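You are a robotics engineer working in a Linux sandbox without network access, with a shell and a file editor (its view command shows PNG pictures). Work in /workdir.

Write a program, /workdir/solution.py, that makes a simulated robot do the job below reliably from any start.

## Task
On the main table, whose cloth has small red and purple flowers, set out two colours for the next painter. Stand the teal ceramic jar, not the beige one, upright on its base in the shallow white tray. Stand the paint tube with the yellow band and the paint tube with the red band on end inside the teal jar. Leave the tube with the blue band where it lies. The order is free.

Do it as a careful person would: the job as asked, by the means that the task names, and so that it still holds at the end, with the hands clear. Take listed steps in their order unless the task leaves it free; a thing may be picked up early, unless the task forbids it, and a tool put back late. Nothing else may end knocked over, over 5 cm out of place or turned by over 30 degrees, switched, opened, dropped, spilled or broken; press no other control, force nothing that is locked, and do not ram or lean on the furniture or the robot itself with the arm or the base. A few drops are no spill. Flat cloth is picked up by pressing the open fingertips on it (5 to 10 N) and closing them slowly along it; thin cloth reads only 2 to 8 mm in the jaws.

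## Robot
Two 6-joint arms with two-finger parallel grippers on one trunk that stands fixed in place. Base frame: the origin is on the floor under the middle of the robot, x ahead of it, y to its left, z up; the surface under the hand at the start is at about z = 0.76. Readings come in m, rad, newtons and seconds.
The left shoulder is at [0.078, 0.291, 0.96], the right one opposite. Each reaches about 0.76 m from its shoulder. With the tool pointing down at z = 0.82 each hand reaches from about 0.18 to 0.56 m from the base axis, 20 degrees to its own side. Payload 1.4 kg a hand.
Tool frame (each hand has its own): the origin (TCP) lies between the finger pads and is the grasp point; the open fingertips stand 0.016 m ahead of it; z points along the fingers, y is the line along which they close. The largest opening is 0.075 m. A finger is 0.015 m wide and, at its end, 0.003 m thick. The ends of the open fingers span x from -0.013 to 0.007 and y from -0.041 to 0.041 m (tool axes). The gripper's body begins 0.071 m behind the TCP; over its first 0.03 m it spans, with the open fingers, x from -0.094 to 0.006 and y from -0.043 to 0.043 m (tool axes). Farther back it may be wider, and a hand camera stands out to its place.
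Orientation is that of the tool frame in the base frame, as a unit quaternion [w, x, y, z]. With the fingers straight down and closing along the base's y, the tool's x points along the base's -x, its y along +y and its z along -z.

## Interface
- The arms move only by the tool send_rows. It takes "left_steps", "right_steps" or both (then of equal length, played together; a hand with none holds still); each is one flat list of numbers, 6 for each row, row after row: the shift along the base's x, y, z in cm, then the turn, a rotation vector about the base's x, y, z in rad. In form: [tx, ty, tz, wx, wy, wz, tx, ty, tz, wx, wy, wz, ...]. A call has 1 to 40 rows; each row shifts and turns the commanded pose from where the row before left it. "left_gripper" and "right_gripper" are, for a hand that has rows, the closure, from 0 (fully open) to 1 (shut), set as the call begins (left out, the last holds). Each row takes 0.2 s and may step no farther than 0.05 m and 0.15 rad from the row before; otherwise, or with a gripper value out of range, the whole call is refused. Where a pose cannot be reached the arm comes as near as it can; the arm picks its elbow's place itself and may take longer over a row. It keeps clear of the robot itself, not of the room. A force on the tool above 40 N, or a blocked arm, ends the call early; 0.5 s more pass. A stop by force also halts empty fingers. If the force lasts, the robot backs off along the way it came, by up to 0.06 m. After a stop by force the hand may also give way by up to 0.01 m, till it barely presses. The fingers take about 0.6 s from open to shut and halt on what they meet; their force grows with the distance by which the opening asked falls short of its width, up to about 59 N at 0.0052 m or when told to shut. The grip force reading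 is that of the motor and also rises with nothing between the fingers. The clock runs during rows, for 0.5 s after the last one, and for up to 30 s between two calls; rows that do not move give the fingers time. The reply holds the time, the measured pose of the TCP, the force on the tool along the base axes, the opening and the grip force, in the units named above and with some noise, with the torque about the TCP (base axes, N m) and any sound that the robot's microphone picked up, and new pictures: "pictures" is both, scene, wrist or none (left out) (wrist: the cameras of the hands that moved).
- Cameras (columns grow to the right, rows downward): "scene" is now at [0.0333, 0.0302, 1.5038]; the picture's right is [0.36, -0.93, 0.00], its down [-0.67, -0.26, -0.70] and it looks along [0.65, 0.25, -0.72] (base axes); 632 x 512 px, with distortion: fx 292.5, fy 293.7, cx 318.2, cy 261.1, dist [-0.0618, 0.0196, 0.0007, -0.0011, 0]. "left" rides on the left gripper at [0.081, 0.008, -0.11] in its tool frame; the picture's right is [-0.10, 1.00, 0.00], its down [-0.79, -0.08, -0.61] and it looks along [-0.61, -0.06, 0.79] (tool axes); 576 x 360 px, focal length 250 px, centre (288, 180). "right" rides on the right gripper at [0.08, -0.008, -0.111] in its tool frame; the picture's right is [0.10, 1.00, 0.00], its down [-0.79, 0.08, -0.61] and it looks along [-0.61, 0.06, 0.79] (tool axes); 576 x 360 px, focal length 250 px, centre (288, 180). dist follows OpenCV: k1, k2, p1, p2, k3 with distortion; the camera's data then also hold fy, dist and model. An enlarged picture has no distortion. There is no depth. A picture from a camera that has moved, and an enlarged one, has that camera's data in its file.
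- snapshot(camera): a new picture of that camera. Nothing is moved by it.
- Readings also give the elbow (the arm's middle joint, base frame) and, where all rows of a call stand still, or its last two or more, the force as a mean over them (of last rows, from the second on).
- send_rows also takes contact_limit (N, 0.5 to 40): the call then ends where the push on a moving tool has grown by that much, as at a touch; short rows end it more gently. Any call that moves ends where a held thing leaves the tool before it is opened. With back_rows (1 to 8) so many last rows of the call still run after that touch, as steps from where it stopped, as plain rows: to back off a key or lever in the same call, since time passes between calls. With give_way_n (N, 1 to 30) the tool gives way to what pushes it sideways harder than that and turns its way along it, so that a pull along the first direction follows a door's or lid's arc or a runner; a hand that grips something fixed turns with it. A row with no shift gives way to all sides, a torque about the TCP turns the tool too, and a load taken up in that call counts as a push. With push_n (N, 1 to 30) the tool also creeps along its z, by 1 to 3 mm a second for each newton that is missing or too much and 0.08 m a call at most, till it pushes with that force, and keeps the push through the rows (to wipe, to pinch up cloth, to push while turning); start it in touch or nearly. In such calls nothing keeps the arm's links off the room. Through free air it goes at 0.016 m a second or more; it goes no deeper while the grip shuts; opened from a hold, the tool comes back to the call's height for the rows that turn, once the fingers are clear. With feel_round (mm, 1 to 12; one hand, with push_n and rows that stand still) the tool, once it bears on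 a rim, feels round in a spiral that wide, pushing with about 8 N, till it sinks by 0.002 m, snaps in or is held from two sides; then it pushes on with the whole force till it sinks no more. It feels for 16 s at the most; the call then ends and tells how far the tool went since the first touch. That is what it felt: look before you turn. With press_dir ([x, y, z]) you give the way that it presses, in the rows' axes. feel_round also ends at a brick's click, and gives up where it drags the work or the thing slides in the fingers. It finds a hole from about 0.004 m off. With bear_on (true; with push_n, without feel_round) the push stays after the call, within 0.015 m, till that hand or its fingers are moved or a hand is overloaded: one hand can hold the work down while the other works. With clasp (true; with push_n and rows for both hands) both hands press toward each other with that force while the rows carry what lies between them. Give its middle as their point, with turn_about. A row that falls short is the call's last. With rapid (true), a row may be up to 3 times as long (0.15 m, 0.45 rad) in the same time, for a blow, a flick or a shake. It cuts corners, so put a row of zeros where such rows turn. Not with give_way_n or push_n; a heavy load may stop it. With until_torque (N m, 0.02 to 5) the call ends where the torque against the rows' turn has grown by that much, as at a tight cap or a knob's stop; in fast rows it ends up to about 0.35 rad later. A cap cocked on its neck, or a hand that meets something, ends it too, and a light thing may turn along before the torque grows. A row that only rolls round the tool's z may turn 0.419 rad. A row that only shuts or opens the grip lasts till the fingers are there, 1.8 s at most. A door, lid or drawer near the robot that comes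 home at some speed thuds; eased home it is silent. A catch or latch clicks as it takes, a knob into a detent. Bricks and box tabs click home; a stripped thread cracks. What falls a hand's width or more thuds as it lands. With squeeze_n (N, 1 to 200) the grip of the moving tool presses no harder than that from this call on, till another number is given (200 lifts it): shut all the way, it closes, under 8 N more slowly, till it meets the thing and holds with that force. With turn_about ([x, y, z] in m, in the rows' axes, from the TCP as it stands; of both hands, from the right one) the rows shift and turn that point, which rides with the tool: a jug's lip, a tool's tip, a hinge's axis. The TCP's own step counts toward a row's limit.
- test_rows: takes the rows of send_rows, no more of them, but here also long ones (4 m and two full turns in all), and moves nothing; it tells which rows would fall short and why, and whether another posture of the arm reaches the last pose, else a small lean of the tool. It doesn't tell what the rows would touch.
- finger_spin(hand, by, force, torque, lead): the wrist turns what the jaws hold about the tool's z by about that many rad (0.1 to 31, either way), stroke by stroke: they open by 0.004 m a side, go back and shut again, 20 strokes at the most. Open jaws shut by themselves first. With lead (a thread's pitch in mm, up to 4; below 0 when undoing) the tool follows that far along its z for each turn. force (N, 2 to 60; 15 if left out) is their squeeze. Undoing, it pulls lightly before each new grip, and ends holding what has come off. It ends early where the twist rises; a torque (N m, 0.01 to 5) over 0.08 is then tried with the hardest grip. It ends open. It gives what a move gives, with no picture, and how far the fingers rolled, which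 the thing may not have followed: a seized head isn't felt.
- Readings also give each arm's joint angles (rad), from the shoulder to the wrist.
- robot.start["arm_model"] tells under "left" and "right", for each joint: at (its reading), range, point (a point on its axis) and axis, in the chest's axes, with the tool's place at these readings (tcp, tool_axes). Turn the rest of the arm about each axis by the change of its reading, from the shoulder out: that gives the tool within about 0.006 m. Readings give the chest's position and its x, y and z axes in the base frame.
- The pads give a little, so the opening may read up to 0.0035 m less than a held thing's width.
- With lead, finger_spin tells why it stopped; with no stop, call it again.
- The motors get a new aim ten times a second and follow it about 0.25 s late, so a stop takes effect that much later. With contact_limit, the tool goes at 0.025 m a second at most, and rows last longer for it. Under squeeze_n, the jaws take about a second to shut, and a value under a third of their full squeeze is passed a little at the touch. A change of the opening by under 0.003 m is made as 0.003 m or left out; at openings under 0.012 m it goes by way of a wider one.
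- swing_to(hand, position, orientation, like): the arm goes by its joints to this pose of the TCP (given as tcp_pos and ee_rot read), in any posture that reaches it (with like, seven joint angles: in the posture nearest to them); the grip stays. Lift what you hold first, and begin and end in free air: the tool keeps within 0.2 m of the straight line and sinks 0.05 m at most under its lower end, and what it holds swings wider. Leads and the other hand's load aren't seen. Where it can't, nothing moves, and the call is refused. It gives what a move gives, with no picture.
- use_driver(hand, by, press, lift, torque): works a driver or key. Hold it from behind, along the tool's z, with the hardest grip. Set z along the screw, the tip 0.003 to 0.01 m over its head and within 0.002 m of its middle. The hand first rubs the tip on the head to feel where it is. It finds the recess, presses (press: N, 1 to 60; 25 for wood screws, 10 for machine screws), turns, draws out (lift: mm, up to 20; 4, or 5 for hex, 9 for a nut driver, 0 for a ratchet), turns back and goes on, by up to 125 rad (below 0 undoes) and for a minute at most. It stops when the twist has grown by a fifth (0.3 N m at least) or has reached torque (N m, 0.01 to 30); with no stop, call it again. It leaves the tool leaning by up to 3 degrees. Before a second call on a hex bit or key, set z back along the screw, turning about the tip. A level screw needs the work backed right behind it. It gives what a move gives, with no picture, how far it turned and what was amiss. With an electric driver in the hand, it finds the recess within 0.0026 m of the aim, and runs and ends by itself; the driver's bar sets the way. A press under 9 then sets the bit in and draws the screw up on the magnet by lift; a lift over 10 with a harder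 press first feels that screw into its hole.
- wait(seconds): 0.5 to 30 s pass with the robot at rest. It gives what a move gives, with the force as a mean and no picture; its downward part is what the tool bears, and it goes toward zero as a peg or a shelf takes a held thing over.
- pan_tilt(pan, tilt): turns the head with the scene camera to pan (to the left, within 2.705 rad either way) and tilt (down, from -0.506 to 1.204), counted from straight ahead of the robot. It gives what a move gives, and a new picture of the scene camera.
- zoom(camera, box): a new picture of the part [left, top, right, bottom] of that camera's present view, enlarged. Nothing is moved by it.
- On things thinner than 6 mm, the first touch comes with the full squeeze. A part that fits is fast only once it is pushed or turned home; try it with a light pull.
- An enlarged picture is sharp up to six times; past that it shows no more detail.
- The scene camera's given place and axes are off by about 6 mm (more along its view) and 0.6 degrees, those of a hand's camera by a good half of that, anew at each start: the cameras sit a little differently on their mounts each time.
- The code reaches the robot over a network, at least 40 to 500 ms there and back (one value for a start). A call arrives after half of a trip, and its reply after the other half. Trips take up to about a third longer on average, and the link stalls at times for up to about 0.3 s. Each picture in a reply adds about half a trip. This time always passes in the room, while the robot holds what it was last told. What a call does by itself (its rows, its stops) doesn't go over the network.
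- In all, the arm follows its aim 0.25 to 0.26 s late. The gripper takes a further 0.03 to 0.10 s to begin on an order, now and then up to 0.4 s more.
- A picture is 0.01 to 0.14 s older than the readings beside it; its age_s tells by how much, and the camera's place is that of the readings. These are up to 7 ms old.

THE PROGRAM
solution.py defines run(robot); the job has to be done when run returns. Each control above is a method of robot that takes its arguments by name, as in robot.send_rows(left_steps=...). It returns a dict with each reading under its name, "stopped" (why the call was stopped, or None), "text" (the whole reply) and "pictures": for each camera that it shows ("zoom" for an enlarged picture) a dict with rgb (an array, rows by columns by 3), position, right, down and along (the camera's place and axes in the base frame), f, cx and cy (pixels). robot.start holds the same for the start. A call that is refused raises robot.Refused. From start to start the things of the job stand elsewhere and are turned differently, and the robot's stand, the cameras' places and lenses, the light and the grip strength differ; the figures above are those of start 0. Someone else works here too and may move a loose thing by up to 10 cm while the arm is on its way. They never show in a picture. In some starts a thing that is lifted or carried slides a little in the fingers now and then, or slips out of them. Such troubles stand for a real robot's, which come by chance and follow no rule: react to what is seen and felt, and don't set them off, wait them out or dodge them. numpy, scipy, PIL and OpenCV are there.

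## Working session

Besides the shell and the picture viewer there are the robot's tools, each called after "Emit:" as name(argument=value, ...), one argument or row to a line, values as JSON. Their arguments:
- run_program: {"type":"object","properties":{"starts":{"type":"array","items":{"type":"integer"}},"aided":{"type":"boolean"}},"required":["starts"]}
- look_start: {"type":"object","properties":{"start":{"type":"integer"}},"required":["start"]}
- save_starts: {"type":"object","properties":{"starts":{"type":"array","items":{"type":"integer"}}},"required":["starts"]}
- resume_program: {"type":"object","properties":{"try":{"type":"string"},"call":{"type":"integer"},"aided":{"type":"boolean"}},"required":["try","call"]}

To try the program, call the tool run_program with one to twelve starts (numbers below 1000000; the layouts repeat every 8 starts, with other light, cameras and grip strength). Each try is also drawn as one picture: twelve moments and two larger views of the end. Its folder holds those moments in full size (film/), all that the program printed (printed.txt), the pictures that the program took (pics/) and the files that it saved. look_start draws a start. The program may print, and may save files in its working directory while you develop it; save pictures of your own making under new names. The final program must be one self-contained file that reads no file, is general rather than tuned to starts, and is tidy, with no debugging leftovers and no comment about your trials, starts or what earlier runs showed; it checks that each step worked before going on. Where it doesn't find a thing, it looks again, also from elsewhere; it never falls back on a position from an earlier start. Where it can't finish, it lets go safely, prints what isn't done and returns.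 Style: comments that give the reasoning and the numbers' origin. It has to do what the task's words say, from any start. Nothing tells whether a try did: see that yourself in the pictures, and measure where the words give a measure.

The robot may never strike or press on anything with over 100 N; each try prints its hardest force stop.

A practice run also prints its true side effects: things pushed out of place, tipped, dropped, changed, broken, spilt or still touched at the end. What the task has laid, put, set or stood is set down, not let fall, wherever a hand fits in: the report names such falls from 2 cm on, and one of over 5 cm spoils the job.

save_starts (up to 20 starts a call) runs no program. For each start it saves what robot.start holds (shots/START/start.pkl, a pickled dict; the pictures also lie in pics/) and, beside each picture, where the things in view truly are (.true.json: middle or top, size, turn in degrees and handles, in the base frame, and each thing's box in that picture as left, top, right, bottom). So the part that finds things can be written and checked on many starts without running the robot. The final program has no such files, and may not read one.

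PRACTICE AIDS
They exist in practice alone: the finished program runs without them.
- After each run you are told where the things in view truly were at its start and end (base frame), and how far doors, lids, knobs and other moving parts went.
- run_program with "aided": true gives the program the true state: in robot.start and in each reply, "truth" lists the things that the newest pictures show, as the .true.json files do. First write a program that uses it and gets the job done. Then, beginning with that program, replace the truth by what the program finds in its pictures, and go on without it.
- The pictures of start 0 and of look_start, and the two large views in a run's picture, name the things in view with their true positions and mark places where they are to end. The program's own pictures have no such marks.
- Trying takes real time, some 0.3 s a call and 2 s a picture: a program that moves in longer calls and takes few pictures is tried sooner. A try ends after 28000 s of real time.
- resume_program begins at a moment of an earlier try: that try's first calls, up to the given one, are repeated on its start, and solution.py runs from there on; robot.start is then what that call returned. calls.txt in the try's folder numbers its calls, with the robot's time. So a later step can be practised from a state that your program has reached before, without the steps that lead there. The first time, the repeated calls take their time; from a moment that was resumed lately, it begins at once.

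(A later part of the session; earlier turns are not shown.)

View /workdir/v.png

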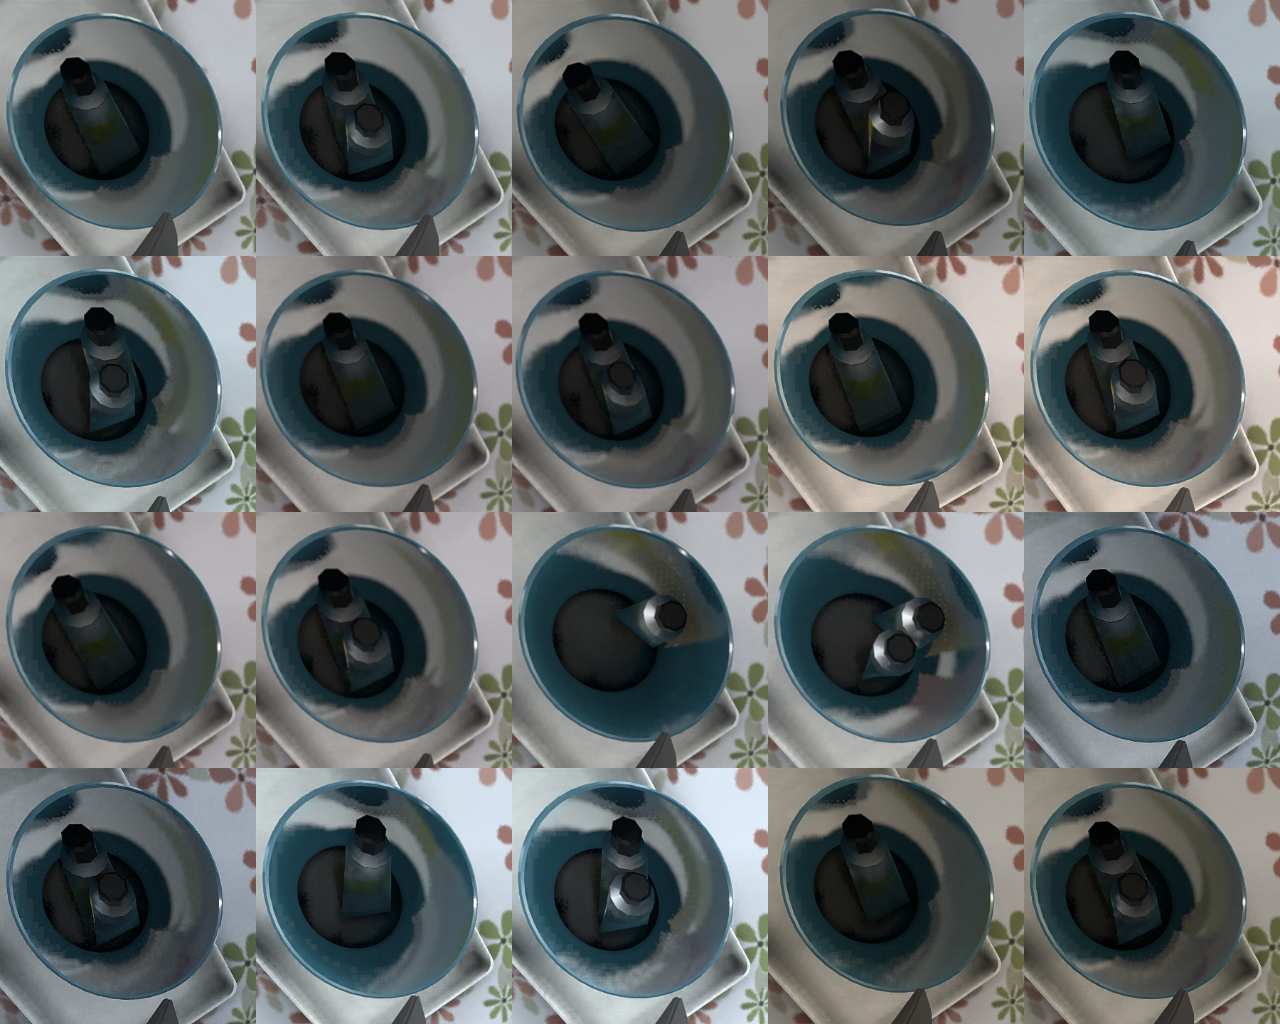

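```bash
cd /workdir; wc -l src/*.py; cat src/a_base.py src/b_view.py
```

```text
   84 src/a_base.py
  162 src/b_view.py
  290 src/c_things.py
  408 src/d_arm.py
  614 src/e_job.py
   45 src/z_dev.py
 1603 total
import copy
import itertools

import cv2
import numpy as np
from scipy.ndimage import grey_closing
from scipy.optimize import least_squares
from scipy.spatial import cKDTree
from scipy.spatial.transform import Rotation

TABLE = 0.76                      # height of the cloth, from the robot's data sheet
UP = np.array([0.0, 0.0, 1.0])
HANDS = ("left", "right")
deg = np.radians
norm = np.linalg.norm


class Retry(Exception):
    """A step did not work out; the table is looked at afresh before another go."""


# ---------------------------------------------------------------- geometry

def unit(v):
    return np.asarray(v, float) / norm(v)


def turn(rotvec):
    return cv2.Rodrigues(np.asarray(rotvec, float))[0]


def rotvec(R):
    return Rotation.from_matrix(R).as_rotvec()


def heading(angle):
    return np.array([np.cos(angle), np.sin(angle), 0.0])


def bearing(v):
    return np.arctan2(v[1], v[0])


def aligning(direction, to):
    """The least turn that brings one direction onto another."""
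    return Rotation.align_vectors([to], [direction])[0].as_matrix()


class Pose:
    """A place p and axes R (columns). a @ b chains poses; a(points) maps points."""

    def __init__(self, p=(0, 0, 0), R=np.eye(3)):
        self.p, self.R = np.array(p, float), np.array(R, float)

    def __call__(self, points):
        return np.asarray(points, float) @ self.R.T + self.p

    def __matmul__(self, other):
        return Pose(self(other.p), self.R @ other.R)

    def inv(self):
        return Pose(-self.R.T @ self.p, self.R.T)

    def moved(self, shift, spin=(0, 0, 0)):
        return Pose(self.p + shift, turn(spin) @ self.R)

    def plus(self, step):
        return self.moved(step[:3], step[3:])

    def minus(self, other):
        """The shift and turn (base axes) that lead from other to this pose."""
        return np.r_[self.p - other.p, rotvec(self.R @ other.R.T)]


def tool_axes(azimuth, tilt, side=0.0):
    """Fingers down, swung by tilt towards azimuth and by side round that direction."""
    return turn(UP * azimuth) @ turn([side, 0, 0]) @ turn([0, -tilt, 0]) @ np.diag([-1.0, 1, -1])


def ring(radius, z, count=48):
    a = np.linspace(0, 2 * np.pi, count, endpoint=False)
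    return np.c_[radius * np.cos(a), radius * np.sin(a), np.full(count, z)]


# ---------------------------------------------------------------- pictures

class View:
    """A picture without distortion, and the pose of its camera (right, down, along)."""

    def __init__(self, picture):
        axes = np.c_[picture["right"], picture["down"], picture["along"]]
        self.pose = Pose(picture["position"], Rotation.from_matrix(axes).as_matrix())
        self.K = np.array([[picture["f"], 0, picture["cx"] - 0.5],
                           [0, picture.get("fy", picture["f"]), picture["cy"] - 0.5],
                           [0, 0, 1]])
        self.rgb = np.ascontiguousarray(picture["rgb"])
        if picture.get("dist") is not None:
            self.rgb = cv2.undistort(self.rgb, self.K, np.array(picture["dist"], float))
        self.size = self.rgb.shape[1::-1]
        self.cues = {}

    def project(self, points):
        d = (np.asarray(points) - self.pose.p) @ self.pose.R @ self.K.T
        return d[..., :2] / np.maximum(d[..., 2:], 1e-3)

    def shows(self, pixels, border=0):
        return np.all((pixels >= border) & (pixels <= np.array(self.size) - 1 - border), axis=-1)

    def rays(self, pixels):
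        pixels = np.asarray(pixels, float)
        ones = np.ones(pixels.shape[:-1] + (1,))
        return np.concatenate([pixels, ones], -1) @ np.linalg.inv(self.K).T @ self.pose.R.T

    def at_height(self, pixels, z):
        d = self.rays(pixels)
        return self.pose.p + d * (z - self.pose.p[2]) / d[..., 2:]

    def homography(self, z):
        """From (x, y) on the level plane at height z to pixels."""
        return self.K @ self.pose.R.T @ np.c_[[1, 0, 0], [0, 1, 0], UP * z - self.pose.p]

    def cue(self, name):
        """How much each pixel shows a colour, 0 to about 1, whatever the light."""
        if not self.cues:
            rgb = cv2.GaussianBlur(self.rgb.astype(np.float32), (0, 0), 0.8)
            # The bright, nearly grey pixels are cloth or wall: they give white.
            flat = rgb[::4, ::4].reshape(-1, 3)
            low, high = flat.min(1), flat.max(1)
            pale = flat[(low >= np.percentile(low, 70)) & (high < 1.35 * low + 5)]
            rgb /= np.median(pale, 0) if len(pale) > 50 else np.percentile(high, 90)
            r, g, b = cv2.split(rgb)
            top = rgb.max(2)
            scale = np.maximum(top, 0.3)          # no colour is read from dark noise
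            self.cues = {"red": (r - np.maximum(g, b) - np.abs(g - b)) / scale,
                         "yellow": (np.minimum(r, g) - b - np.abs(r - g)) / scale,
                         "blue": (b - np.maximum(r, g)) / scale,
                         "teal": (np.minimum(g, b) - r) / scale / 0.2,
                         "black": 1 - top / 0.6}
            self.cues = {k: np.clip(c, 0, 1) for k, c in self.cues.items()}
            self.cues["white"] = rgb.min(2)
            # Where the jar's glaze mirrors something white it is hardly teal, but still dark.
            self.cues["glaze"] = 0.6 * (self.cues["teal"] + np.clip(1 - rgb.min(2), 0, 0.6))
        return self.cues[name]

    def sample(self, name, pixels):
        """A cue's values at pixels; 0 outside the picture."""
        grid = np.clip(pixels, -99, 9999).astype(np.float32).reshape(-1, pixels.shape[-2], 2)
        return cv2.remap(self.cue(name), grid, None, cv2.INTER_LINEAR).reshape(pixels.shape[:-1])

    def blobs(self, name, level):
        """Middles and areas (pixels) of the patches of a colour."""
        mask = cv2.morphologyEx((self.cue(name) > level).astype(np.uint8), cv2.MORPH_CLOSE,
                                np.ones((5, 5), np.uint8))
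        _, _, stats, middles = cv2.connectedComponentsWithStats(mask)
        return zip(middles[1:], stats[1:, cv2.CC_STAT_AREA])

    def pixel_size(self, point):
        return (point - self.pose.p) @ self.pose.R[:, 2] / self.K[0, 0]


def vertex(a, b, c):
    """Where the parabola through three equally spaced values peaks, from the middle one."""
    return np.clip((a - c) / (2 * (a - 2 * b + c) - 1e-9), -0.5, 0.5)


class Cloth:
    """A flat map of the flowered cloth, by which a hand's camera finds its true pose."""

    CELLS = np.array([[0, 0.001, 0.15], [0.001, 0, -0.65], [0, 0, 1]])   # 1 mm a cell
    SIZE = (1300, 1000)

    def __init__(self, views):
        self.map = np.zeros(self.SIZE[::-1], np.float32)
        self.known = np.zeros(self.SIZE[::-1], np.uint8)
        for view in views:
            grey = view.cue("white")
            warped, inside = (self.from_above(view, a, TABLE) for a in (grey, np.ones_like(grey)))
            blend = cv2.distanceTransform((inside > 0.999).astype(np.uint8), cv2.DIST_L2, 3) / 20
            blend = np.where(self.known, np.minimum(blend, 1), blend > 0)
            self.map += blend * (warped - self.map)
            self.known |= inside > 0.999

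    @classmethod
    def from_above(cls, view, image, z):
        return cv2.warpPerspective(image, view.homography(z) @ cls.CELLS, cls.SIZE,
                                   flags=cv2.INTER_LINEAR | cv2.WARP_INVERSE_MAP)

    def cut_out(self, view, points):
        """Forget the part of the map that a thing hides in view: it is not flat cloth."""
        shadow = view.at_height(view.project(points), TABLE)
        cells = np.c_[shadow[:, :2], np.ones(len(shadow))] @ np.linalg.inv(self.CELLS).T
        cv2.fillConvexPoly(self.known, cv2.convexHull(cells[:, :2].astype(np.int32)), 0)

    def match(self, view, scale, half, reach):
        """Points of the cloth, and the pixels at which view shows them."""
        back = np.linalg.inv(view.homography(TABLE) @ self.CELLS)
        expected, known = (cv2.warpPerspective(a, back, view.size,
                                               flags=cv2.INTER_LINEAR | cv2.WARP_INVERSE_MAP)
                           for a in (self.map, self.known.astype(np.float32)))
        rays = view.rays(np.dstack(np.meshgrid(*map(np.arange, view.size))))
        known *= rays[..., 2] < -0.2 * norm(rays, axis=2)    # not at a grazing angle
        seen, expected, known = (
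            cv2.resize(a, None, fx=scale, fy=scale, interpolation=cv2.INTER_AREA)
            for a in (view.cue("white"), expected, known))
        usable = cv2.erode((known > 0.99).astype(np.uint8), np.ones((2 * half + 1,) * 2, np.uint8),
                           borderValue=0)
        corners = cv2.goodFeaturesToTrack(expected, 250, 0.02, 0.8 * half, mask=usable,
                                          blockSize=half)
        pairs = []
        for x, y in [] if corners is None else corners[:, 0].astype(int):
            x0, y0 = max(x - half - reach, 0), max(y - half - reach, 0)
            score = cv2.matchTemplate(seen[y0:y + half + reach + 1, x0:x + half + reach + 1],
                                      expected[y - half:y + half + 1, x - half:x + half + 1],
                                      cv2.TM_CCOEFF_NORMED)
            _, best, _, (i, j) = cv2.minMaxLoc(score)
            if best > 0.75 and 0 < i < score.shape[1] - 1 and 0 < j < score.shape[0] - 1:
                pairs.append([[x, y], [x0 + half + i + vertex(*score[j, i - 1:i + 2]),
                                       y0 + half + j + vertex(*score[j - 1:j + 2, i])]])
        pairs = (np.reshape(pairs, (-1, 2, 2)) + 0.5) / scale - 0.5
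        return view.at_height(pairs[:, 0], TABLE), pairs[:, 1]

    def locate(self, view):
        """Put view.pose right. Returns the matches, or None if too little cloth shows."""
        guess, trial = view.pose, copy.copy(view)

        def misfit(step):
            trial.pose = guess.plus(step)
            return np.r_[(trial.project(points) - pixels).ravel(), step[:3] / 0.02, step[3:] / 0.1]

        # The first search spans 56 px, which is 12 degrees; then the fine ones follow.
        for scale, half, reach in ((0.5, 10, 28), (1, 13, 7), (1, 13, 3)):
            points, pixels = self.match(trial, scale, half, reach)
            if len(points) >= 8 and scale < 1:
                agree = cv2.findHomography(trial.project(points), pixels, cv2.RANSAC, 3.0)[1]
                points, pixels = points[agree.ravel() > 0], pixels[agree.ravel() > 0]
            if len(points) < 8:
                return None
            step = least_squares(misfit, trial.pose.minus(guess), loss="cauchy",
                                 f_scale=0.5 / scale ** 2, x_scale=[1, 1, 1, 4, 4, 4]).x
            good = norm(misfit(step)[:-6].reshape(-1, 2), axis=1) < 1.2
        if good.sum() < 20 or np.ptp(pixels[good, 0]) < 200:
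            return None
        view.pose = trial.pose
        return points[good], pixels[good]
```

```bash
cd /workdir; cat src/c_things.py
```

```text
# ---------------------------------------------------------------- the things

def along_outline(corners, count):
    """Points spread evenly along a closed outline."""
    closed = np.vstack([corners, corners[:1]])
    run = np.r_[0, np.cumsum(norm(np.diff(closed, axis=0), axis=1))]
    at = np.linspace(0, run[-1], count, endpoint=False)
    return np.stack([np.interp(at, run, c) for c in closed.T], 1)


def silhouette(points, pixels, count):
    hull = cv2.convexHull(pixels.astype(np.float32), returnPoints=False).ravel()
    return along_outline(points[hull], count)


class Thing:
    """A rigid shape with a pose, which is fitted to the colour edges in pictures."""

    SEARCH = 0.008    # how far off a first guess of the pose may be
    GLARE = 0.0       # a gap this wide in its colour is a highlight, not an edge
    pose = None
    quality = 0.0     # the share of the outline in view at which an edge was found

    def outlines(self, view):
        """Yields (cue, closed outline in the thing's frame, which of its points to use)."""
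        raise NotImplementedError

    def level(self, pose):
        """The like pose in which it rests on the cloth."""
        return Pose([*pose.p[:2], TABLE], turn(UP * bearing(pose.R[:, 0])))

    def edges(self, view, reach):
        """Looks across the outline, up to reach metres each way, for the cue's edge."""
        size = max(view.pixel_size(self.pose.p), 1e-4)
        # Highlights mislead only a wide search; closing them blurs the edge for a fine one.
        glare = int(self.GLARE / size) // 2 * 2 + 1 if reach > 0.003 else 1
        reach = int(np.clip(reach / size, 2, 60))
        steps = np.arange(-reach - 4, reach + 5)
        wider = np.arange(steps[0] - glare, steps[-1] + glare + 1)
        for cue, points, use in self.outlines(view):
            pixels = view.project(self.pose(points))
            ahead = np.roll(pixels, -1, 0) - np.roll(pixels, 1, 0)
            outward = np.c_[ahead[:, 1], -ahead[:, 0]] / (norm(ahead, axis=1)[:, None] + 1e-9)
            outward *= np.sign(cv2.contourArea(pixels.astype(np.float32), oriented=True))
            lines = pixels[:, None] + wider[:, None] * outward[:, None]
            use = use & view.shows(pixels, 5)
            profile = grey_closing(view.sample(cue, lines), (1, glare))
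            lines, profile = lines[:, glare:-glare], profile[:, glare:-glare]
            # The fall of the cue over four pixels; of two edges the nearer is preferred.
            fall = profile[:, :-4] - profile[:, 4:] + profile[:, 1:-3] - profile[:, 3:-1]
            fall *= view.shows(lines[:, 4:]) * (1 - 0.4 * (steps[2:-2] / (reach + 2)) ** 2)
            row, k = np.arange(len(fall)), fall[:, 1:-1].argmax(1) + 1
            offset = steps[k + 2] + vertex(fall[row, k - 1], fall[row, k], fall[row, k + 1])
            found = pixels + offset[:, None] * outward
            # An edge against something black may be a finger in front: it counts less.
            weight = np.where(view.sample("black", found + 4 * outward) > 0.35, 0.35, 1.0)
            hit = use & (fall[row, k] > 0.2)
            yield points[hit], found[hit], outward[hit], weight[hit], use.sum()

    def fit(self, views, slack, search=0.008):
        """Fits the pose to edges that lie up to `search` metres from where it has them.

        slack: how far it may be expected to shift and turn, along and about the base axes.
        """
        start, slack = self.pose, np.array(slack, float) + 1e-9
        x = np.zeros(6)

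        def gaps(pose):
            return np.concatenate([((view.project(pose(points)) - found) * outward).sum(1)
                                   * view.pixel_size(start.p)
                                   for view, points, found, outward, _, _ in edges])

        def misfit(x):
            # Cauchy's loss, so that false and hidden edges have little say.
            gap = gaps(start.plus(x * slack)) / (0.25 * reach)
            return np.r_[weight * np.sign(gap) * np.sqrt(np.log1p(gap ** 2)), 0.5 * x]

        self.quality = 0.0
        for reach in np.geomspace(search, 0.0015, 5):
            edges = [(view,) + e for view in views for e in self.edges(view, reach)]
            if sum(len(e[1]) for e in edges) < 12:
                self.pose = start
                return 0.0
            weight = np.concatenate([e[4] for e in edges])
            x = least_squares(misfit, x, method="lm", max_nfev=100).x
            self.pose = start.plus(x * slack)
        self.quality = (np.abs(gaps(self.pose)) < 0.0012).sum() / sum(e[5] for e in edges)
        return self.quality


ON_TABLE = (0.03, 0.03, 0, 0, 0, 0.5)      # slack of a thing that rests on a level top


class Jar(Thing):
    """The teal jar; origin under the middle of its base, z along its axis.

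    The sizes are measured in enlarged pictures.
    """

    HEIGHT, TOP, FOOT, WALL, FLOOR = 0.131, 0.043, 0.0355, 0.003, 0.004
    WEIGHT = 4.0      # N, by how far it makes the arm sag
    SEARCH, GLARE = 0.02, 0.008
    name = "teal jar"

    def corners(self):
        return np.vstack([ring(self.FOOT, 0.001), ring(self.TOP, self.HEIGHT)])

    def outlines(self, view):
        corners = self.corners()
        yield "glaze", silhouette(corners, view.project(self.pose(corners)), 120), np.ones(120, bool)
        # Seen from above, the near rim parts the dark inside from the paler outside.
        eye, rim = self.pose.inv()(view.pose.p), ring(self.TOP - 0.0015, self.HEIGHT, 60)
        if eye[2] - self.HEIGHT > 0.3 * norm(eye[:2]):
            yield "glaze", rim, rim[:, :2] @ unit(eye[:2]) > 0.4 * self.TOP

    def radius(self, height):
        return np.interp(height, (0, self.HEIGHT), (self.FOOT, self.TOP))

    def surface(self):
        return np.vstack([ring(self.radius(z), z) for z in np.linspace(0, self.HEIGHT, 24)])

    def middle(self):
        return self.pose(UP * self.HEIGHT / 2)

    def guesses(self, view):
        for pixel, area in view.blobs("teal", 0.45):
            spot = view.at_height(pixel, TABLE + self.HEIGHT / 2)
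            if 0.3 < area * view.pixel_size(spot) ** 2 / (2 * self.TOP * self.HEIGHT) < 2:
                yield Pose(spot - UP * self.HEIGHT / 2)


class Tube(Thing):
    """A paint tube; origin in the middle of its crimped end, x to the cap, y along the crimp.

    The sizes are measured in enlarged pictures. The body is round at the shoulder and
    flattens evenly into the crimp.
    """

    LENGTH, SHOULDER, BAND, CAP = 0.104, 0.084, (0.043, 0.0663), (0.0895, 0.102)
    RADIUS, CAP_RADIUS, CRIMP = 0.011, 0.007, (0.017, 0.001)
    REST, SLOPE = 0.005, deg(4)      # lying, it rests on its shoulder and its crimp

    def __init__(self, colour):
        self.colour, self.name = colour, colour + " tube"

    def section(self, s, angles=np.linspace(0, 2 * np.pi, 48, endpoint=False)):
        wide, thick = (np.interp(s, (0.004, self.SHOULDER), (c, self.RADIUS)) for c in self.CRIMP)
        return np.c_[np.full(len(angles), s), wide * np.cos(angles), thick * np.sin(angles)]

    def cap(self):
        return np.vstack([ring(self.CAP_RADIUS, s, 16)[:, [2, 0, 1]] for s in self.CAP])

    def corners(self):
        return np.vstack([self.section(0), self.section(self.SHOULDER), self.cap()])

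    def surface(self):
        return np.vstack([self.section(s)[::3] for s in np.linspace(0, self.SHOULDER, 18)]
                         + [self.cap()])

    def middle(self):
        return self.pose([np.mean(self.BAND), 0, 0])

    def outlines(self, view):
        near, far = (self.section(s) for s in self.BAND)
        normal = np.cross(np.roll(near + far, -1, 0) - np.roll(near + far, 1, 0), far - near)
        facing = ((self.pose.inv()(view.pose.p) - near) * normal).sum(1) > 0
        if 8 < facing.sum() < len(facing):
            first = np.flatnonzero(facing & ~np.roll(facing, 1))[0]
            arc = (first + np.arange(facing.sum())) % len(facing)
            yield (self.colour, along_outline(np.vstack([near[arc], far[arc[::-1]]]), 60),
                   np.ones(60, bool))
        # The cap has a clear edge only where it stands out past the body.
        cap = silhouette(self.cap(), view.project(self.pose(self.cap())), 36)
        body = view.project(self.pose(self.corners()[:96])).astype(np.float32)
        body = cv2.convexHull(body)
        yield "black", cap, np.array([cv2.pointPolygonTest(body, tuple(p), True) < -2
                                      for p in view.project(self.pose(cap))])

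    def lying(self, spot, yaw):
        """The pose of a tube that lies with its band at spot, the cap towards yaw."""
        R = turn(UP * yaw) @ turn([0, -self.SLOPE, 0])
        return Pose([*(spot - R[:, 0] * np.mean(self.BAND))[:2], TABLE + self.REST], R)

    def level(self, pose):
        return self.lying(pose([np.mean(self.BAND), 0, 0]), bearing(pose.R[:, 0]))

    def guesses(self, view):
        # Points on the upper side: the band, the white label on both sides of it, the cap.
        top = np.linspace(0.25, 0.75, 5) * np.pi
        band = np.vstack([self.section(s, top) for s in (0.047, 0.055, 0.062)])
        label = np.vstack([self.section(s, top) for s in (0.012, 0.03, 0.072, 0.078)])
        cap = np.c_[np.linspace(0.093, 0.101, 5), np.zeros(5), np.zeros(5)]
        # Glare splits the band at a high level, flowers join it at a low one: try both.
        for pixel, area in [b for level in (0.28, 0.48) for b in view.blobs(self.colour, level)]:
            spot = view.at_height(pixel, TABLE + 0.013)
            if 0.25 < area * view.pixel_size(spot) ** 2 / 0.025 ** 2 < 1.5:
                poses = [self.lying(spot, yaw) for yaw in deg(np.arange(0, 360, 5))]
                black, white, colour = (
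                    view.sample(cue, view.project([p(points) for p in poses])).clip(0, most).mean(1)
                    for cue, points, most in (("black", cap, 0.6), ("white", label, 0.9),
                                              (self.colour, band, 0.5)))
                best = np.argmax(black + white + colour)
                if black[best] > 0.3 and white[best] > 0.55 and colour[best] > 0.3:
                    yield poses[best]


class Tray(Thing):
    """The white tray; origin under its middle, x along its length.

    White on white, it is known by its rim: a thin bright line above shaded walls.
    The sizes are those of that line, measured in enlarged pictures.
    """

    HALF, HEIGHT, FLOOR = np.array([0.0981, 0.0681]), 0.025, 0.003
    INSIDE = np.array([0.09, 0.06])      # half the floor's length and width
    name = "white tray"

    def corners(self):
        x, y = self.HALF + 0.002
        return np.array(list(itertools.product((-x, x), (-y, y), (0, self.HEIGHT))))

    def surface(self):
        rim = along_outline(self.corners()[[1, 3, 7, 5]], 140)
        return np.vstack([rim - UP * drop for drop in (0, 0.008, 0.016)])

    def middle(self):
        return self.pose(UP * self.HEIGHT / 2)

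    def rim(self, count):
        """Points on the straight parts of the rim, and the outward direction at each."""
        points, outward = [], []
        for axis, sign in itertools.product((0, 1), (-1, 1)):
            side = np.full((count, 3), self.HEIGHT)
            side[:, axis] = sign * self.HALF[axis]
            side[:, 1 - axis] = np.linspace(-1, 1, count) * (self.HALF[1 - axis] - 0.015)
            points.append(side)
            outward.append(np.tile(sign * np.eye(3)[axis], (count, 1)))
        return np.vstack(points), np.vstack(outward)

    def edges(self, view, reach):
        points, outward = self.rim(25)
        step = 0.0005
        offsets = np.arange(-round(reach / step) - 7, round(reach / step) + 8) * step
        lines = view.project(self.pose(points[:, None] + offsets[:, None] * outward[:, None]))
        profile = view.sample("white", lines)
        ridge = profile[:, 6:-6] - np.maximum(profile[:, :-12], profile[:, 12:])
        row, k = np.arange(len(ridge)), ridge[:, 1:-1].argmax(1) + 1
        found = lines[row, k + 6]
        across = view.project(self.pose(points + 0.001 * np.cross(UP, outward)))
        across -= view.project(self.pose(points))
        normal = np.c_[across[:, 1], -across[:, 0]] / (norm(across, axis=1)[:, None] + 1e-9)
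        use = view.shows(found, 5)
        hit = use & (ridge[row, k] > 0.03)
        yield points[hit], found[hit], normal[hit], np.ones(hit.sum()), use.sum()

    def seen_scale(self, view):
        """The tray's size as view shows it, over its true size; None if a side is hidden."""
        points, found = next(self.edges(view, 0.005))[:2]
        found = self.pose.inv()(view.at_height(found, TABLE + self.HEIGHT))
        sides = [sign * found[points[:, axis] == sign * self.HALF[axis], axis]
                 for axis, sign in itertools.product((0, 1), (-1, 1))]
        if min(map(len, sides)) < 8:
            return None
        return sum(map(np.median, sides)) / (2 * self.HALF.sum())

    def guesses(self, view):
        """The best places for a rectangle of thin bright lines with a plain inside."""
        grey = Cloth.from_above(view, view.cue("white"), TABLE + self.HEIGHT)
        ridge = cv2.morphologyEx(grey, cv2.MORPH_TOPHAT, np.ones((7, 7), np.uint8))
        ink = cv2.morphologyEx(grey, cv2.MORPH_BLACKHAT, np.ones((15, 15), np.uint8))
        ridge, ink = (cv2.resize(np.minimum(a / 0.12, 1), None, fx=0.25, fy=0.25,
                                 interpolation=cv2.INTER_AREA) for a in (ridge, ink))
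        points = self.rim(60)[0]
        inside = np.array(list(itertools.product(*(np.arange(0.025 - h, h - 0.025, 0.003)
                                                   for h in self.HALF), [0])))
        found = []
        for yaw in deg(np.arange(0, 180, 3)):
            score = 0
            for image, where, sign in ((ridge, points, 1), (ink, inside, -1)):
                kernel = np.zeros((65, 65), np.float32)      # cells of 4 mm
                cells = np.rint(where @ turn(UP * yaw).T / 0.004).astype(int) + 32
                kernel[cells[:, 0], cells[:, 1]] = 1
                score = score + sign * cv2.filter2D(image, -1, kernel / kernel.sum())
            _, best, _, cell = cv2.minMaxLoc(score)
            spot = Cloth.CELLS @ [4 * cell[0] + 1.5, 4 * cell[1] + 1.5, 1]
            found.append((best, Pose([spot[0], spot[1], TABLE], turn(UP * yaw))))
        for _, pose in sorted(found, key=lambda f: -f[0])[:3]:
            yield pose
```

```bash
cd /workdir; cat src/d_arm.py
```

```text
# ---------------------------------------------------------------- the arms

OPEN = 0.075
TIP = np.array([0.001, 0, 0.016])         # middle of the fingers' ends, in the tool frame
TIP_CORNER = np.array([0.007, 0, 0.016])  # their corner on the camera's side


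def finger_points(opening):
    """The fingers' edges in the tool frame, as enlarged side views show them.

    A finger is a wedge: straight on the camera's side, sloping at 45 degrees on the
    other, and a quarter of its length thick.
    """
    back = np.linspace(0, 0.075, 16)      # distance from the tip
    points = [np.c_[0.007 - across * (0.012 + back),
                    sign * (opening / 2 + outer * (0.0025 + 0.25 * back)), TIP[2] - back]
              for across in np.linspace(0, 1, 5) for outer in (0, 1) for sign in (-1, 1)]
    return np.vstack(points)


def body_points():
    """The gripper's body, the wrist and the camera, in the tool frame."""
    boxes = (((-0.094, -0.043, -0.101), (0.006, 0.043, -0.071)),
             ((-0.125, -0.035, -0.2), (0.02, 0.035, -0.14)),
             ((0.0, -0.015, -0.125), (0.07, 0.015, -0.11)),
             ((0.066, -0.02, -0.125), (0.095, 0.02, -0.097)))
    return np.vstack([list(itertools.product(*np.linspace(a, b, 5).T)) for a, b in boxes])


BODY = body_points()


def eased(rows):
    """Shares of a way that begin and end gently, and step no faster than `rows` even ones."""
    return (1 - np.cos(np.linspace(0, np.pi, int(rows * np.pi / 2) + 1)[1:])) / 2


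class Arm:
    """One arm: its kinematics, and what is known of how far its readings are off."""

    JOINTS = [0, 1, 3, 4, 5, 6]     # the third of the seven readings is a dummy
    ELBOW = 2
    STIFFNESS = np.array([80, 80, 80, 10, 10, 10])     # N m a radian, by the sag under a load

    def __init__(self, start, side):
        self.side, self.sign = side, 1 if side == "left" else -1
        model = start["arm_model"][side]
        chest = Pose(start["chest position"], np.transpose(start["chest axes"]))
        self.zero = np.array(model["at"])[self.JOINTS]
        self.low, self.high = np.array(model["range"])[self.JOINTS].T
        # The forearm has a crook: the arm is straight where the elbow reads 0.24. Near
        # that, a millimetre of reach swings the joints about and the hand jumps.
        self.low[self.ELBOW] = 0.4
        self.axes = np.array([unit(chest.R @ model["axis"][j]) for j in self.JOINTS])
        self.points = chest(model["point"])[self.JOINTS]
        self.home = chest @ Pose(model["tcp"],
                                 Rotation.from_matrix(np.transpose(model["tool_axes"])).as_matrix())
        self.sightings = []          # (joint angles, true pose minus reading)
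        self.read(start)
        self.command = self.reading
        self.given_mount = self.reading.inv() @ View(start["pictures"][side]).pose
        self.mount = self.given_mount
        self.load = None             # the thing in the fingers ...
        self.hold = None             # ... its pose in the tool frame ...
        self.sure = False            # ... and whether that can be relied on

    def read(self, reply):
        w, x, y, z = reply[self.side + "_ee_rot"]
        self.reading = Pose(reply[self.side + "_tcp_pos"],
                            Rotation.from_quat([x, y, z, w]).as_matrix())
        self.q = np.array(reply[self.side + "_joint angles"])[self.JOINTS]
        self.width = reply[self.side + "_width"]
        self.grip_force = reply[self.side + "_finger_force"]

    def forward(self, q):
        """The tool's pose at joint angles q, and its Jacobian."""
        link, axes, points = Pose(), [], []
        for axis, point, angle in zip(self.axes, self.points, q - self.zero):
            axes.append(link.R @ axis)
            points.append(link(point))
            R = turn(axis * angle)
            link = link @ Pose(point - R @ point, R)
        tool = link @ self.home
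        return tool, np.c_[np.cross(axes, tool.p - np.array(points)), axes].T

    def inverse(self, pose, q=None):
        """The joint angles that come nearest to a pose, and how far short they fall."""
        if q is None:
            swing = (self.azimuth(pose.p) - self.azimuth(self.home.p)) * self.axes[0, 2]
            q = np.array([self.zero[0] + swing, 0.7, 1.4, 0.4, 1.57, 0.0])
        weight = np.array([1, 1, 1, 0.2, 0.2, 0.2])      # a radian counts as 0.2 m
        for _ in range(60):
            tool, J = self.forward(q)
            miss, J = pose.minus(tool) * weight, J * weight[:, None]
            if norm(miss) < 1e-4:
                break
            step = J.T @ np.linalg.solve(J @ J.T + (2e-5 + 0.02 * norm(miss)) * np.eye(6), miss)
            q = np.clip(q + step * min(1, 0.5 / np.abs(step).max()),
                        self.low + 0.01, self.high - 0.01)
        return q, norm(miss)

    def azimuth(self, point):
        return bearing(point - self.points[0])

    def distance(self, point):
        return norm((point - self.points[0])[:2])

    def reaches(self, pose, bend=0.6):
        """Whether the true pose can be taken, with enough bend of the elbow to correct it."""
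        q, short = self.inverse(self.as_read(pose))
        return (short < 5e-4 and q[self.ELBOW] > bend
                and min((q - self.low).min(), (self.high - q).min()) > 0.06)

    def error_causes(self, q):
        """What each cause of error does to the tool's pose at q, at its usual size."""
        tool, J = self.forward(q)
        zero, one = np.zeros((3, 3)), np.eye(3)
        return np.hstack([
            J * [0.008, 0.008, 0.008, 0.012, 0.012, 0.012],         # joints' zeros
            J * J[2] * 0.03,                                        # sag, with gravity's lever
            np.vstack([tool.R, zero]) * 0.004, np.vstack([zero, tool.R]) * 0.05,   # the hand's seat
            np.vstack([one, zero]) * 0.01,                          # the map's shift ...
            np.r_[np.cross(UP, tool.p), UP][:, None] * 0.01])       # ... and turn

    def error(self, q):
        """True pose minus reading at q: a Gaussian process over all the sightings."""
        if not self.sightings:
            return np.zeros(6)
        angles = np.array([s[0] for s in self.sightings] + [q])
        causes = np.vstack([self.error_causes(a) for a in angles])
        # What the causes leave over: 1.5 mm and 0.3 degrees, alike within half a radian.
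        rest = np.diag(np.repeat([0.0015, 0.005], 3) ** 2)
        alike = np.exp(-((angles[:, None] - angles) ** 2).sum(2) / 0.5)
        cover = causes @ causes.T + np.kron(alike, rest)
        # The joints' play has changed since the older sightings: the last one counts most.
        noise = np.kron(np.diag([0.5] * (len(self.sightings) - 1) + [0.01]), rest)
        seen = np.concatenate([s[1] for s in self.sightings])
        return cover[-6:, :-6] @ np.linalg.solve(cover[:-6, :-6] + noise, seen)

    def sighted(self, camera, reading, q):
        """Takes note of where the hand's camera truly was at a reading."""
        error = (camera @ self.mount.inv()).minus(reading)
        # Sightings from nearly the same posture are replaced; the newest ten suffice.
        self.sightings = [s for s in self.sightings if norm(s[0] - q) > 0.15][-9:] + [(q, error)]

    def tool(self):
        """The tool's true pose."""
        return self.reading.plus(self.error(self.q))

    def as_read(self, pose):
        """What the readings will say when the tool truly has this pose."""
        q = self.inverse(pose)[0]
        q = self.inverse(pose.plus(-self.error(q)), q)[0]      # the errors go by the read angles
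        return pose.plus(-self.error(q))

    def opening(self, width):
        """The order that opens the fingers so far."""
        return {self.side + "_gripper": float(np.clip(1 - width / OPEN, 0, 1))}

    def aims(self):
        """The joint angles of the commanded pose."""
        return self.inverse(self.command, self.q)[0]

    def points_at_risk(self):
        """The hand and what it holds, in the tool frame."""
        load = [self.hold(self.load.surface()[::3])] if self.load else []
        return np.vstack([finger_points(self.width)[::2], BODY, *load])

    def take(self, thing):
        """Notes that the fingers hold a thing, which is where it was last seen."""
        self.load, self.hold, self.sure = thing, self.tool().inv() @ thing.pose, True

    def off_middle(self, tube):
        """How far a tube's axis passes from the middle between the pads, along their line."""
        pose = self.tool().inv() @ tube.pose
        return pose([pose.inv()(TIP)[0], 0, 0])[1]

    def holds(self):
        """Whether the fingers press on something other than each other."""
        return self.width > 0.002 and self.grip_force > 0.8

    def fit_mount(self, views):
        """Shifts the camera's given mount so that the open fingertips lie where it sees them."""
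        # The fingers stand still in the pictures; only they are dark in all of them.
        grey = np.max([view.rgb.max(2) for view in views], 0)
        view, rays = copy.copy(views[0]), []
        view.pose = self.mount
        for sign in (-1, 1):
            x, y = view.project([0, sign * OPEN / 2, TIP[2]]).astype(int) - 30
            crop = cv2.resize(grey[y:y + 90, x:x + 60], None, fx=4, fy=4,
                              interpolation=cv2.INTER_CUBIC)
            dark, light = np.percentile(crop, (8, 80))
            _, labels, stats, _ = cv2.connectedComponentsWithStats(
                (crop < 0.6 * dark + 0.4 * light).astype(np.uint8))
            rows, columns = np.nonzero(labels == 1 + np.argmax(stats[1:, cv2.CC_STAT_AREA]))
            rays.append(view.rays([x + (columns[rows < rows.min() + 8].mean() - 1.5) / 4,
                                   y + (rows.min() - 2) / 4]))
        # The tips' middles are the opening and a finger's thickness apart: that gives the range.
        far = np.linalg.lstsq(np.c_[-rays[0], rays[1]], [0, OPEN + 0.004, 0], rcond=None)[0]
        seen = self.mount.p + (far[0] * rays[0] + far[1] * rays[1]) / 2
        # The camera sees the tips' corners; blur takes 1.5 mm off them.
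        shift = TIP_CORNER - [0.0005, 0, 0.0015] - seen
        print("  mount", self.side, np.round(shift * 1000, 1))
        if norm(shift) < 0.025:       # five times the usual error: beyond it, a false sighting
            self.mount = self.mount.moved(shift)


class Body:
    """The robot's controls, in true poses: moves, grips and located pictures."""

    def __init__(self, robot, things):
        self.robot, self.things = robot, things
        self.arms = [Arm(robot.start, side) for side in HANDS]
        self.overview = View(robot.start["pictures"]["scene"])
        self.scene_error = np.zeros(6)
        self.cloth = None

    def note(self, reply):
        for arm in self.arms:
            arm.read(reply)
        return reply

    def play(self, paths, **options):
        """Sends the arms' commands through lists of poses. Returns why it stopped, if it did."""
        length = max(map(len, paths.values()))
        rows = {arm: [] for arm in paths}
        for k in range(length):
            poses = {arm: path[min(k, len(path) - 1)] for arm, path in paths.items()}
            steps = {arm: pose.minus(arm.command) for arm, pose in poses.items()}
            # A row may step 0.05 m and 0.15 rad at the most.
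            parts = 1 + int(max(max(norm(s[:3]) / 0.048, norm(s[3:]) / 0.145)
                                for s in steps.values()))
            for arm in paths:
                rows[arm] += [steps[arm] * [100, 100, 100, 1, 1, 1] / parts] * parts
                arm.command = poses[arm]
        for first in range(0, len(rows[arm]), 40):
            steps = {arm.side + "_steps": np.ravel(rows[arm][first:first + 40]).tolist()
                     for arm in paths}
            reply = self.note(self.robot.send_rows(**steps, **options))
            if reply["stopped"] or "out of reach" in reply["text"]:
                for arm in paths:
                    arm.command = arm.reading
                print("  stopped", reply["stopped"] or "out of reach")
                return reply["stopped"] or "out of reach"
        return None

    def move(self, paths, **options):
        stopped = self.play(paths, **options)
        if stopped:
            raise Retry(f"a move ended early ({stopped})")

    def clearance(self, points, but=()):
        """The least distance from points to the things that lie or stand on the table."""
        but = [*but, *(arm.load for arm in self.arms)]
        others = [t.pose(t.surface()) for t in self.things if t.pose is not None and t not in but]
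        if not others:
            return 0.1
        return min(cKDTree(np.vstack(others)).query(points, distance_upper_bound=0.1)[0].min(), 0.1)

    def route(self, arm, goal, step):
        """Rows that turn the joints evenly, in an arc as high as the things ask for.

        A straight line, instead, may run a joint into its end.
        """
        start, end = arm.aims(), arm.inverse(arm.as_read(goal))[0]
        midway, hand = (start + end) / 2, arm.points_at_risk()

        def poses(shares):
            return [arm.forward(start + (end - start) * k + 4 * k * (1 - k) * bulge)[0]
                    for k in shares]

        for lift in (0, 0.04, 0.08, 0.14):
            bulge = arm.inverse(arm.forward(midway)[0].moved(UP * lift), midway)[0] - midway
            fine = poses(np.linspace(0, 1, 21))
            swept = [pose.plus(arm.error(midway))(hand) for pose in fine[::2]]
            gaps = [min(self.clearance(points), points[:, 2].min() - TABLE) for points in swept]
            # The hand trails its command by a centimetre or two.
            if min(gaps) > min(0.035, 0.9 * gaps[0], 0.9 * gaps[-1]):
                break
        print("  route", arm.side, lift, np.round([gaps[0], min(gaps), gaps[-1]], 3))
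        rate = np.array([b.minus(a) for a, b in zip(fine, fine[1:])]) * 20
        # A row of `step` metres may turn by 3.5 times as many radians.
        rows = max(norm(rate[:, :3], axis=1).max(), norm(rate[:, 3:], axis=1).max() / 3.5) / step
        return poses(eased(rows + 1))

    def travel(self, goals, **options):
        """A long move through the air, of one arm or both; slower with a load."""
        self.move({arm: self.route(arm, goal, 0.025 if arm.load else 0.038)
                   for arm, goal in goals.items()}, **options)

    def line(self, arm, goal, step=0.012):
        """A straight move. The joints' aims keep their lead, which carries the load."""
        lead = arm.aims() - arm.q
        change = arm.as_read(goal).minus(arm.reading)
        rows = int(max(norm(change[:3]), norm(change[3:]) / 4) / step) + 1
        path, start, q = [], arm.forward(arm.q)[0], arm.q
        for share in eased(rows):
            q = arm.inverse(start.plus(change * share), q)[0]
            path.append(arm.forward(np.clip(q + lead, arm.low, arm.high))[0])
        # A stretched arm swings on for about a second, by more than its readings show.
        self.move({arm: path + path[-1:] * (5 if q[arm.ELBOW] < 0.8 else 1)})

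    def settle(self, arm, goal, within=0.002, step=0.012, tries=5):
        """A straight move, repeated till the joints' friction leaves it close enough."""
        for attempt in range(tries):
            miss = goal.minus(arm.tool())
            if norm(miss[:3]) < within and norm(miss[3:]) < deg(2.5):
                break
            # Later corrections are damped: a sticking joint breaks loose with a jump.
            self.line(arm, arm.tool().plus(miss * (0.7 if attempt else 1)), step)
        return norm(goal.p - arm.tool().p)

    def home_in(self, arm, aim, within, rounds=5):
        """Moves to the pose that aim() takes from a new picture, till one shows it reached.

        The joints have play, so the readings alone do not tell where a small move has ended.
        """
        for _ in range(rounds):
            goal = aim()
            print("  off", (1000 * (arm.tool().p - goal.p)).round(1))
            if norm(goal.p - arm.tool().p) < within:
                return
            self.settle(arm, goal, 0.8 * within, 0.008)
        if norm(aim().p - arm.tool().p) > 2 * within:
            raise Retry("the hand does not get to its place")

    def rise(self, arm, height, step=0.012):
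        """Lifts till the hand has truly risen: friction swallows up to 3 cm of a move."""
        goal = arm.tool().moved(UP * (height + 0.006))
        for _ in range(8):       # at full stretch the hand can rise only if it draws back, too
            if arm.inverse(arm.as_read(goal))[0][arm.ELBOW] < 0.8:
                goal = goal.moved(-0.005 * heading(arm.azimuth(goal.p)))
        for _ in range(5):
            if goal.p[2] - arm.tool().p[2] < 0.012:
                return
            self.line(arm, goal, step)
        raise Retry("the hand does not rise")

    def back_off(self, arm):
        """Draws the open fingers straight back from what lies between them."""
        self.line(arm, arm.tool().moved(-0.07 * arm.tool().R[:, 2]), 0.015)

    def bear(self, arm, weight):
        """Winds the soft joints up to carry a weight, or unwinds them, with the hand at rest."""
        aims, lead = arm.aims(), arm.forward(arm.q)[1][2] * weight / arm.STIFFNESS
        self.move({arm: [arm.forward(np.clip(aims + lead * k, arm.low, arm.high))[0]
                         for k in np.linspace(0.2, 1, 5)]})

    def grip(self, arm, opening):
        """Sets the fingers' opening, standing still while they move (1.1 s at the worst)."""
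        self.play({arm: [arm.command] * 3}, **arm.opening(opening))

    def pinch(self, arm, tube, width):
        """Closes on a tube of about that width till it is held with 4 to 8 N; it caves in at 12.

        The fingers move by whole millimetres, three at the least, and each past the touch adds
        3.5 N. Where they touch and end short of their order they take three more, whatever limit
        is set on the squeeze. So each try ends with a least step, of which only 2 mm are ordered.
        """
        for _ in range(6):
            self.grip(arm, width + 0.006)
            self.grip(arm, width + 0.003)
            self.grip(arm, arm.width - 0.002)
            print("  pinch", arm.width, arm.grip_force)
            if arm.grip_force > 4:
                arm.take(tube)
                arm.hold.p[1] -= arm.off_middle(tube)      # closing has centred it
                return
            width = arm.width - (0.001 if arm.grip_force > 0.6 else 0.002)
        raise Retry(f"the fingers got no hold on the {tube.name}")

    def turn_head(self, pan, tilt):
        reply = self.note(self.robot.pan_tilt(pan=pan, tilt=tilt))
        self.overview = self.scene_view(reply["pictures"]["scene"])

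    def scene_view(self, picture):
        view = View(picture)
        view.pose = view.pose.plus(self.scene_error)
        return view

    def enlarge(self, camera, whole, point, half):
        """An enlarged picture of the part within half metres of a point."""
        width, height = whole.size
        x = np.clip(half / whole.pixel_size(point), width / 12, width / 2 - 1)
        y = x * height / width
        u, v = np.clip(whole.project(point), (x, y), (width - x, height - y))
        box = [int(u - x), int(v - y), int(u + x), int(v + y)]
        return self.robot.zoom(camera=camera, box=box)["pictures"]["zoom"]

    def scene(self, point, half):
        return self.scene_view(self.enlarge("scene", self.overview, point, half))

    def hand_view(self, arm):
        """A picture from a hand's camera, located by the cloth where enough of it shows."""
        view = View(self.robot.snapshot(camera=arm.side)["pictures"][arm.side])
        arm.reading = view.pose @ arm.given_mount.inv()      # newer than the last move's
        view.pose = arm.tool() @ arm.mount
        view.matches = self.cloth.locate(view)
        if view.matches:
            arm.sighted(view.pose, arm.reading, arm.q)
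        return view

    def hand_closeup(self, arm, whole, point, half):
        view = View(self.enlarge(arm.side, whole, point, half))
        view.pose = whole.pose
        return view
```

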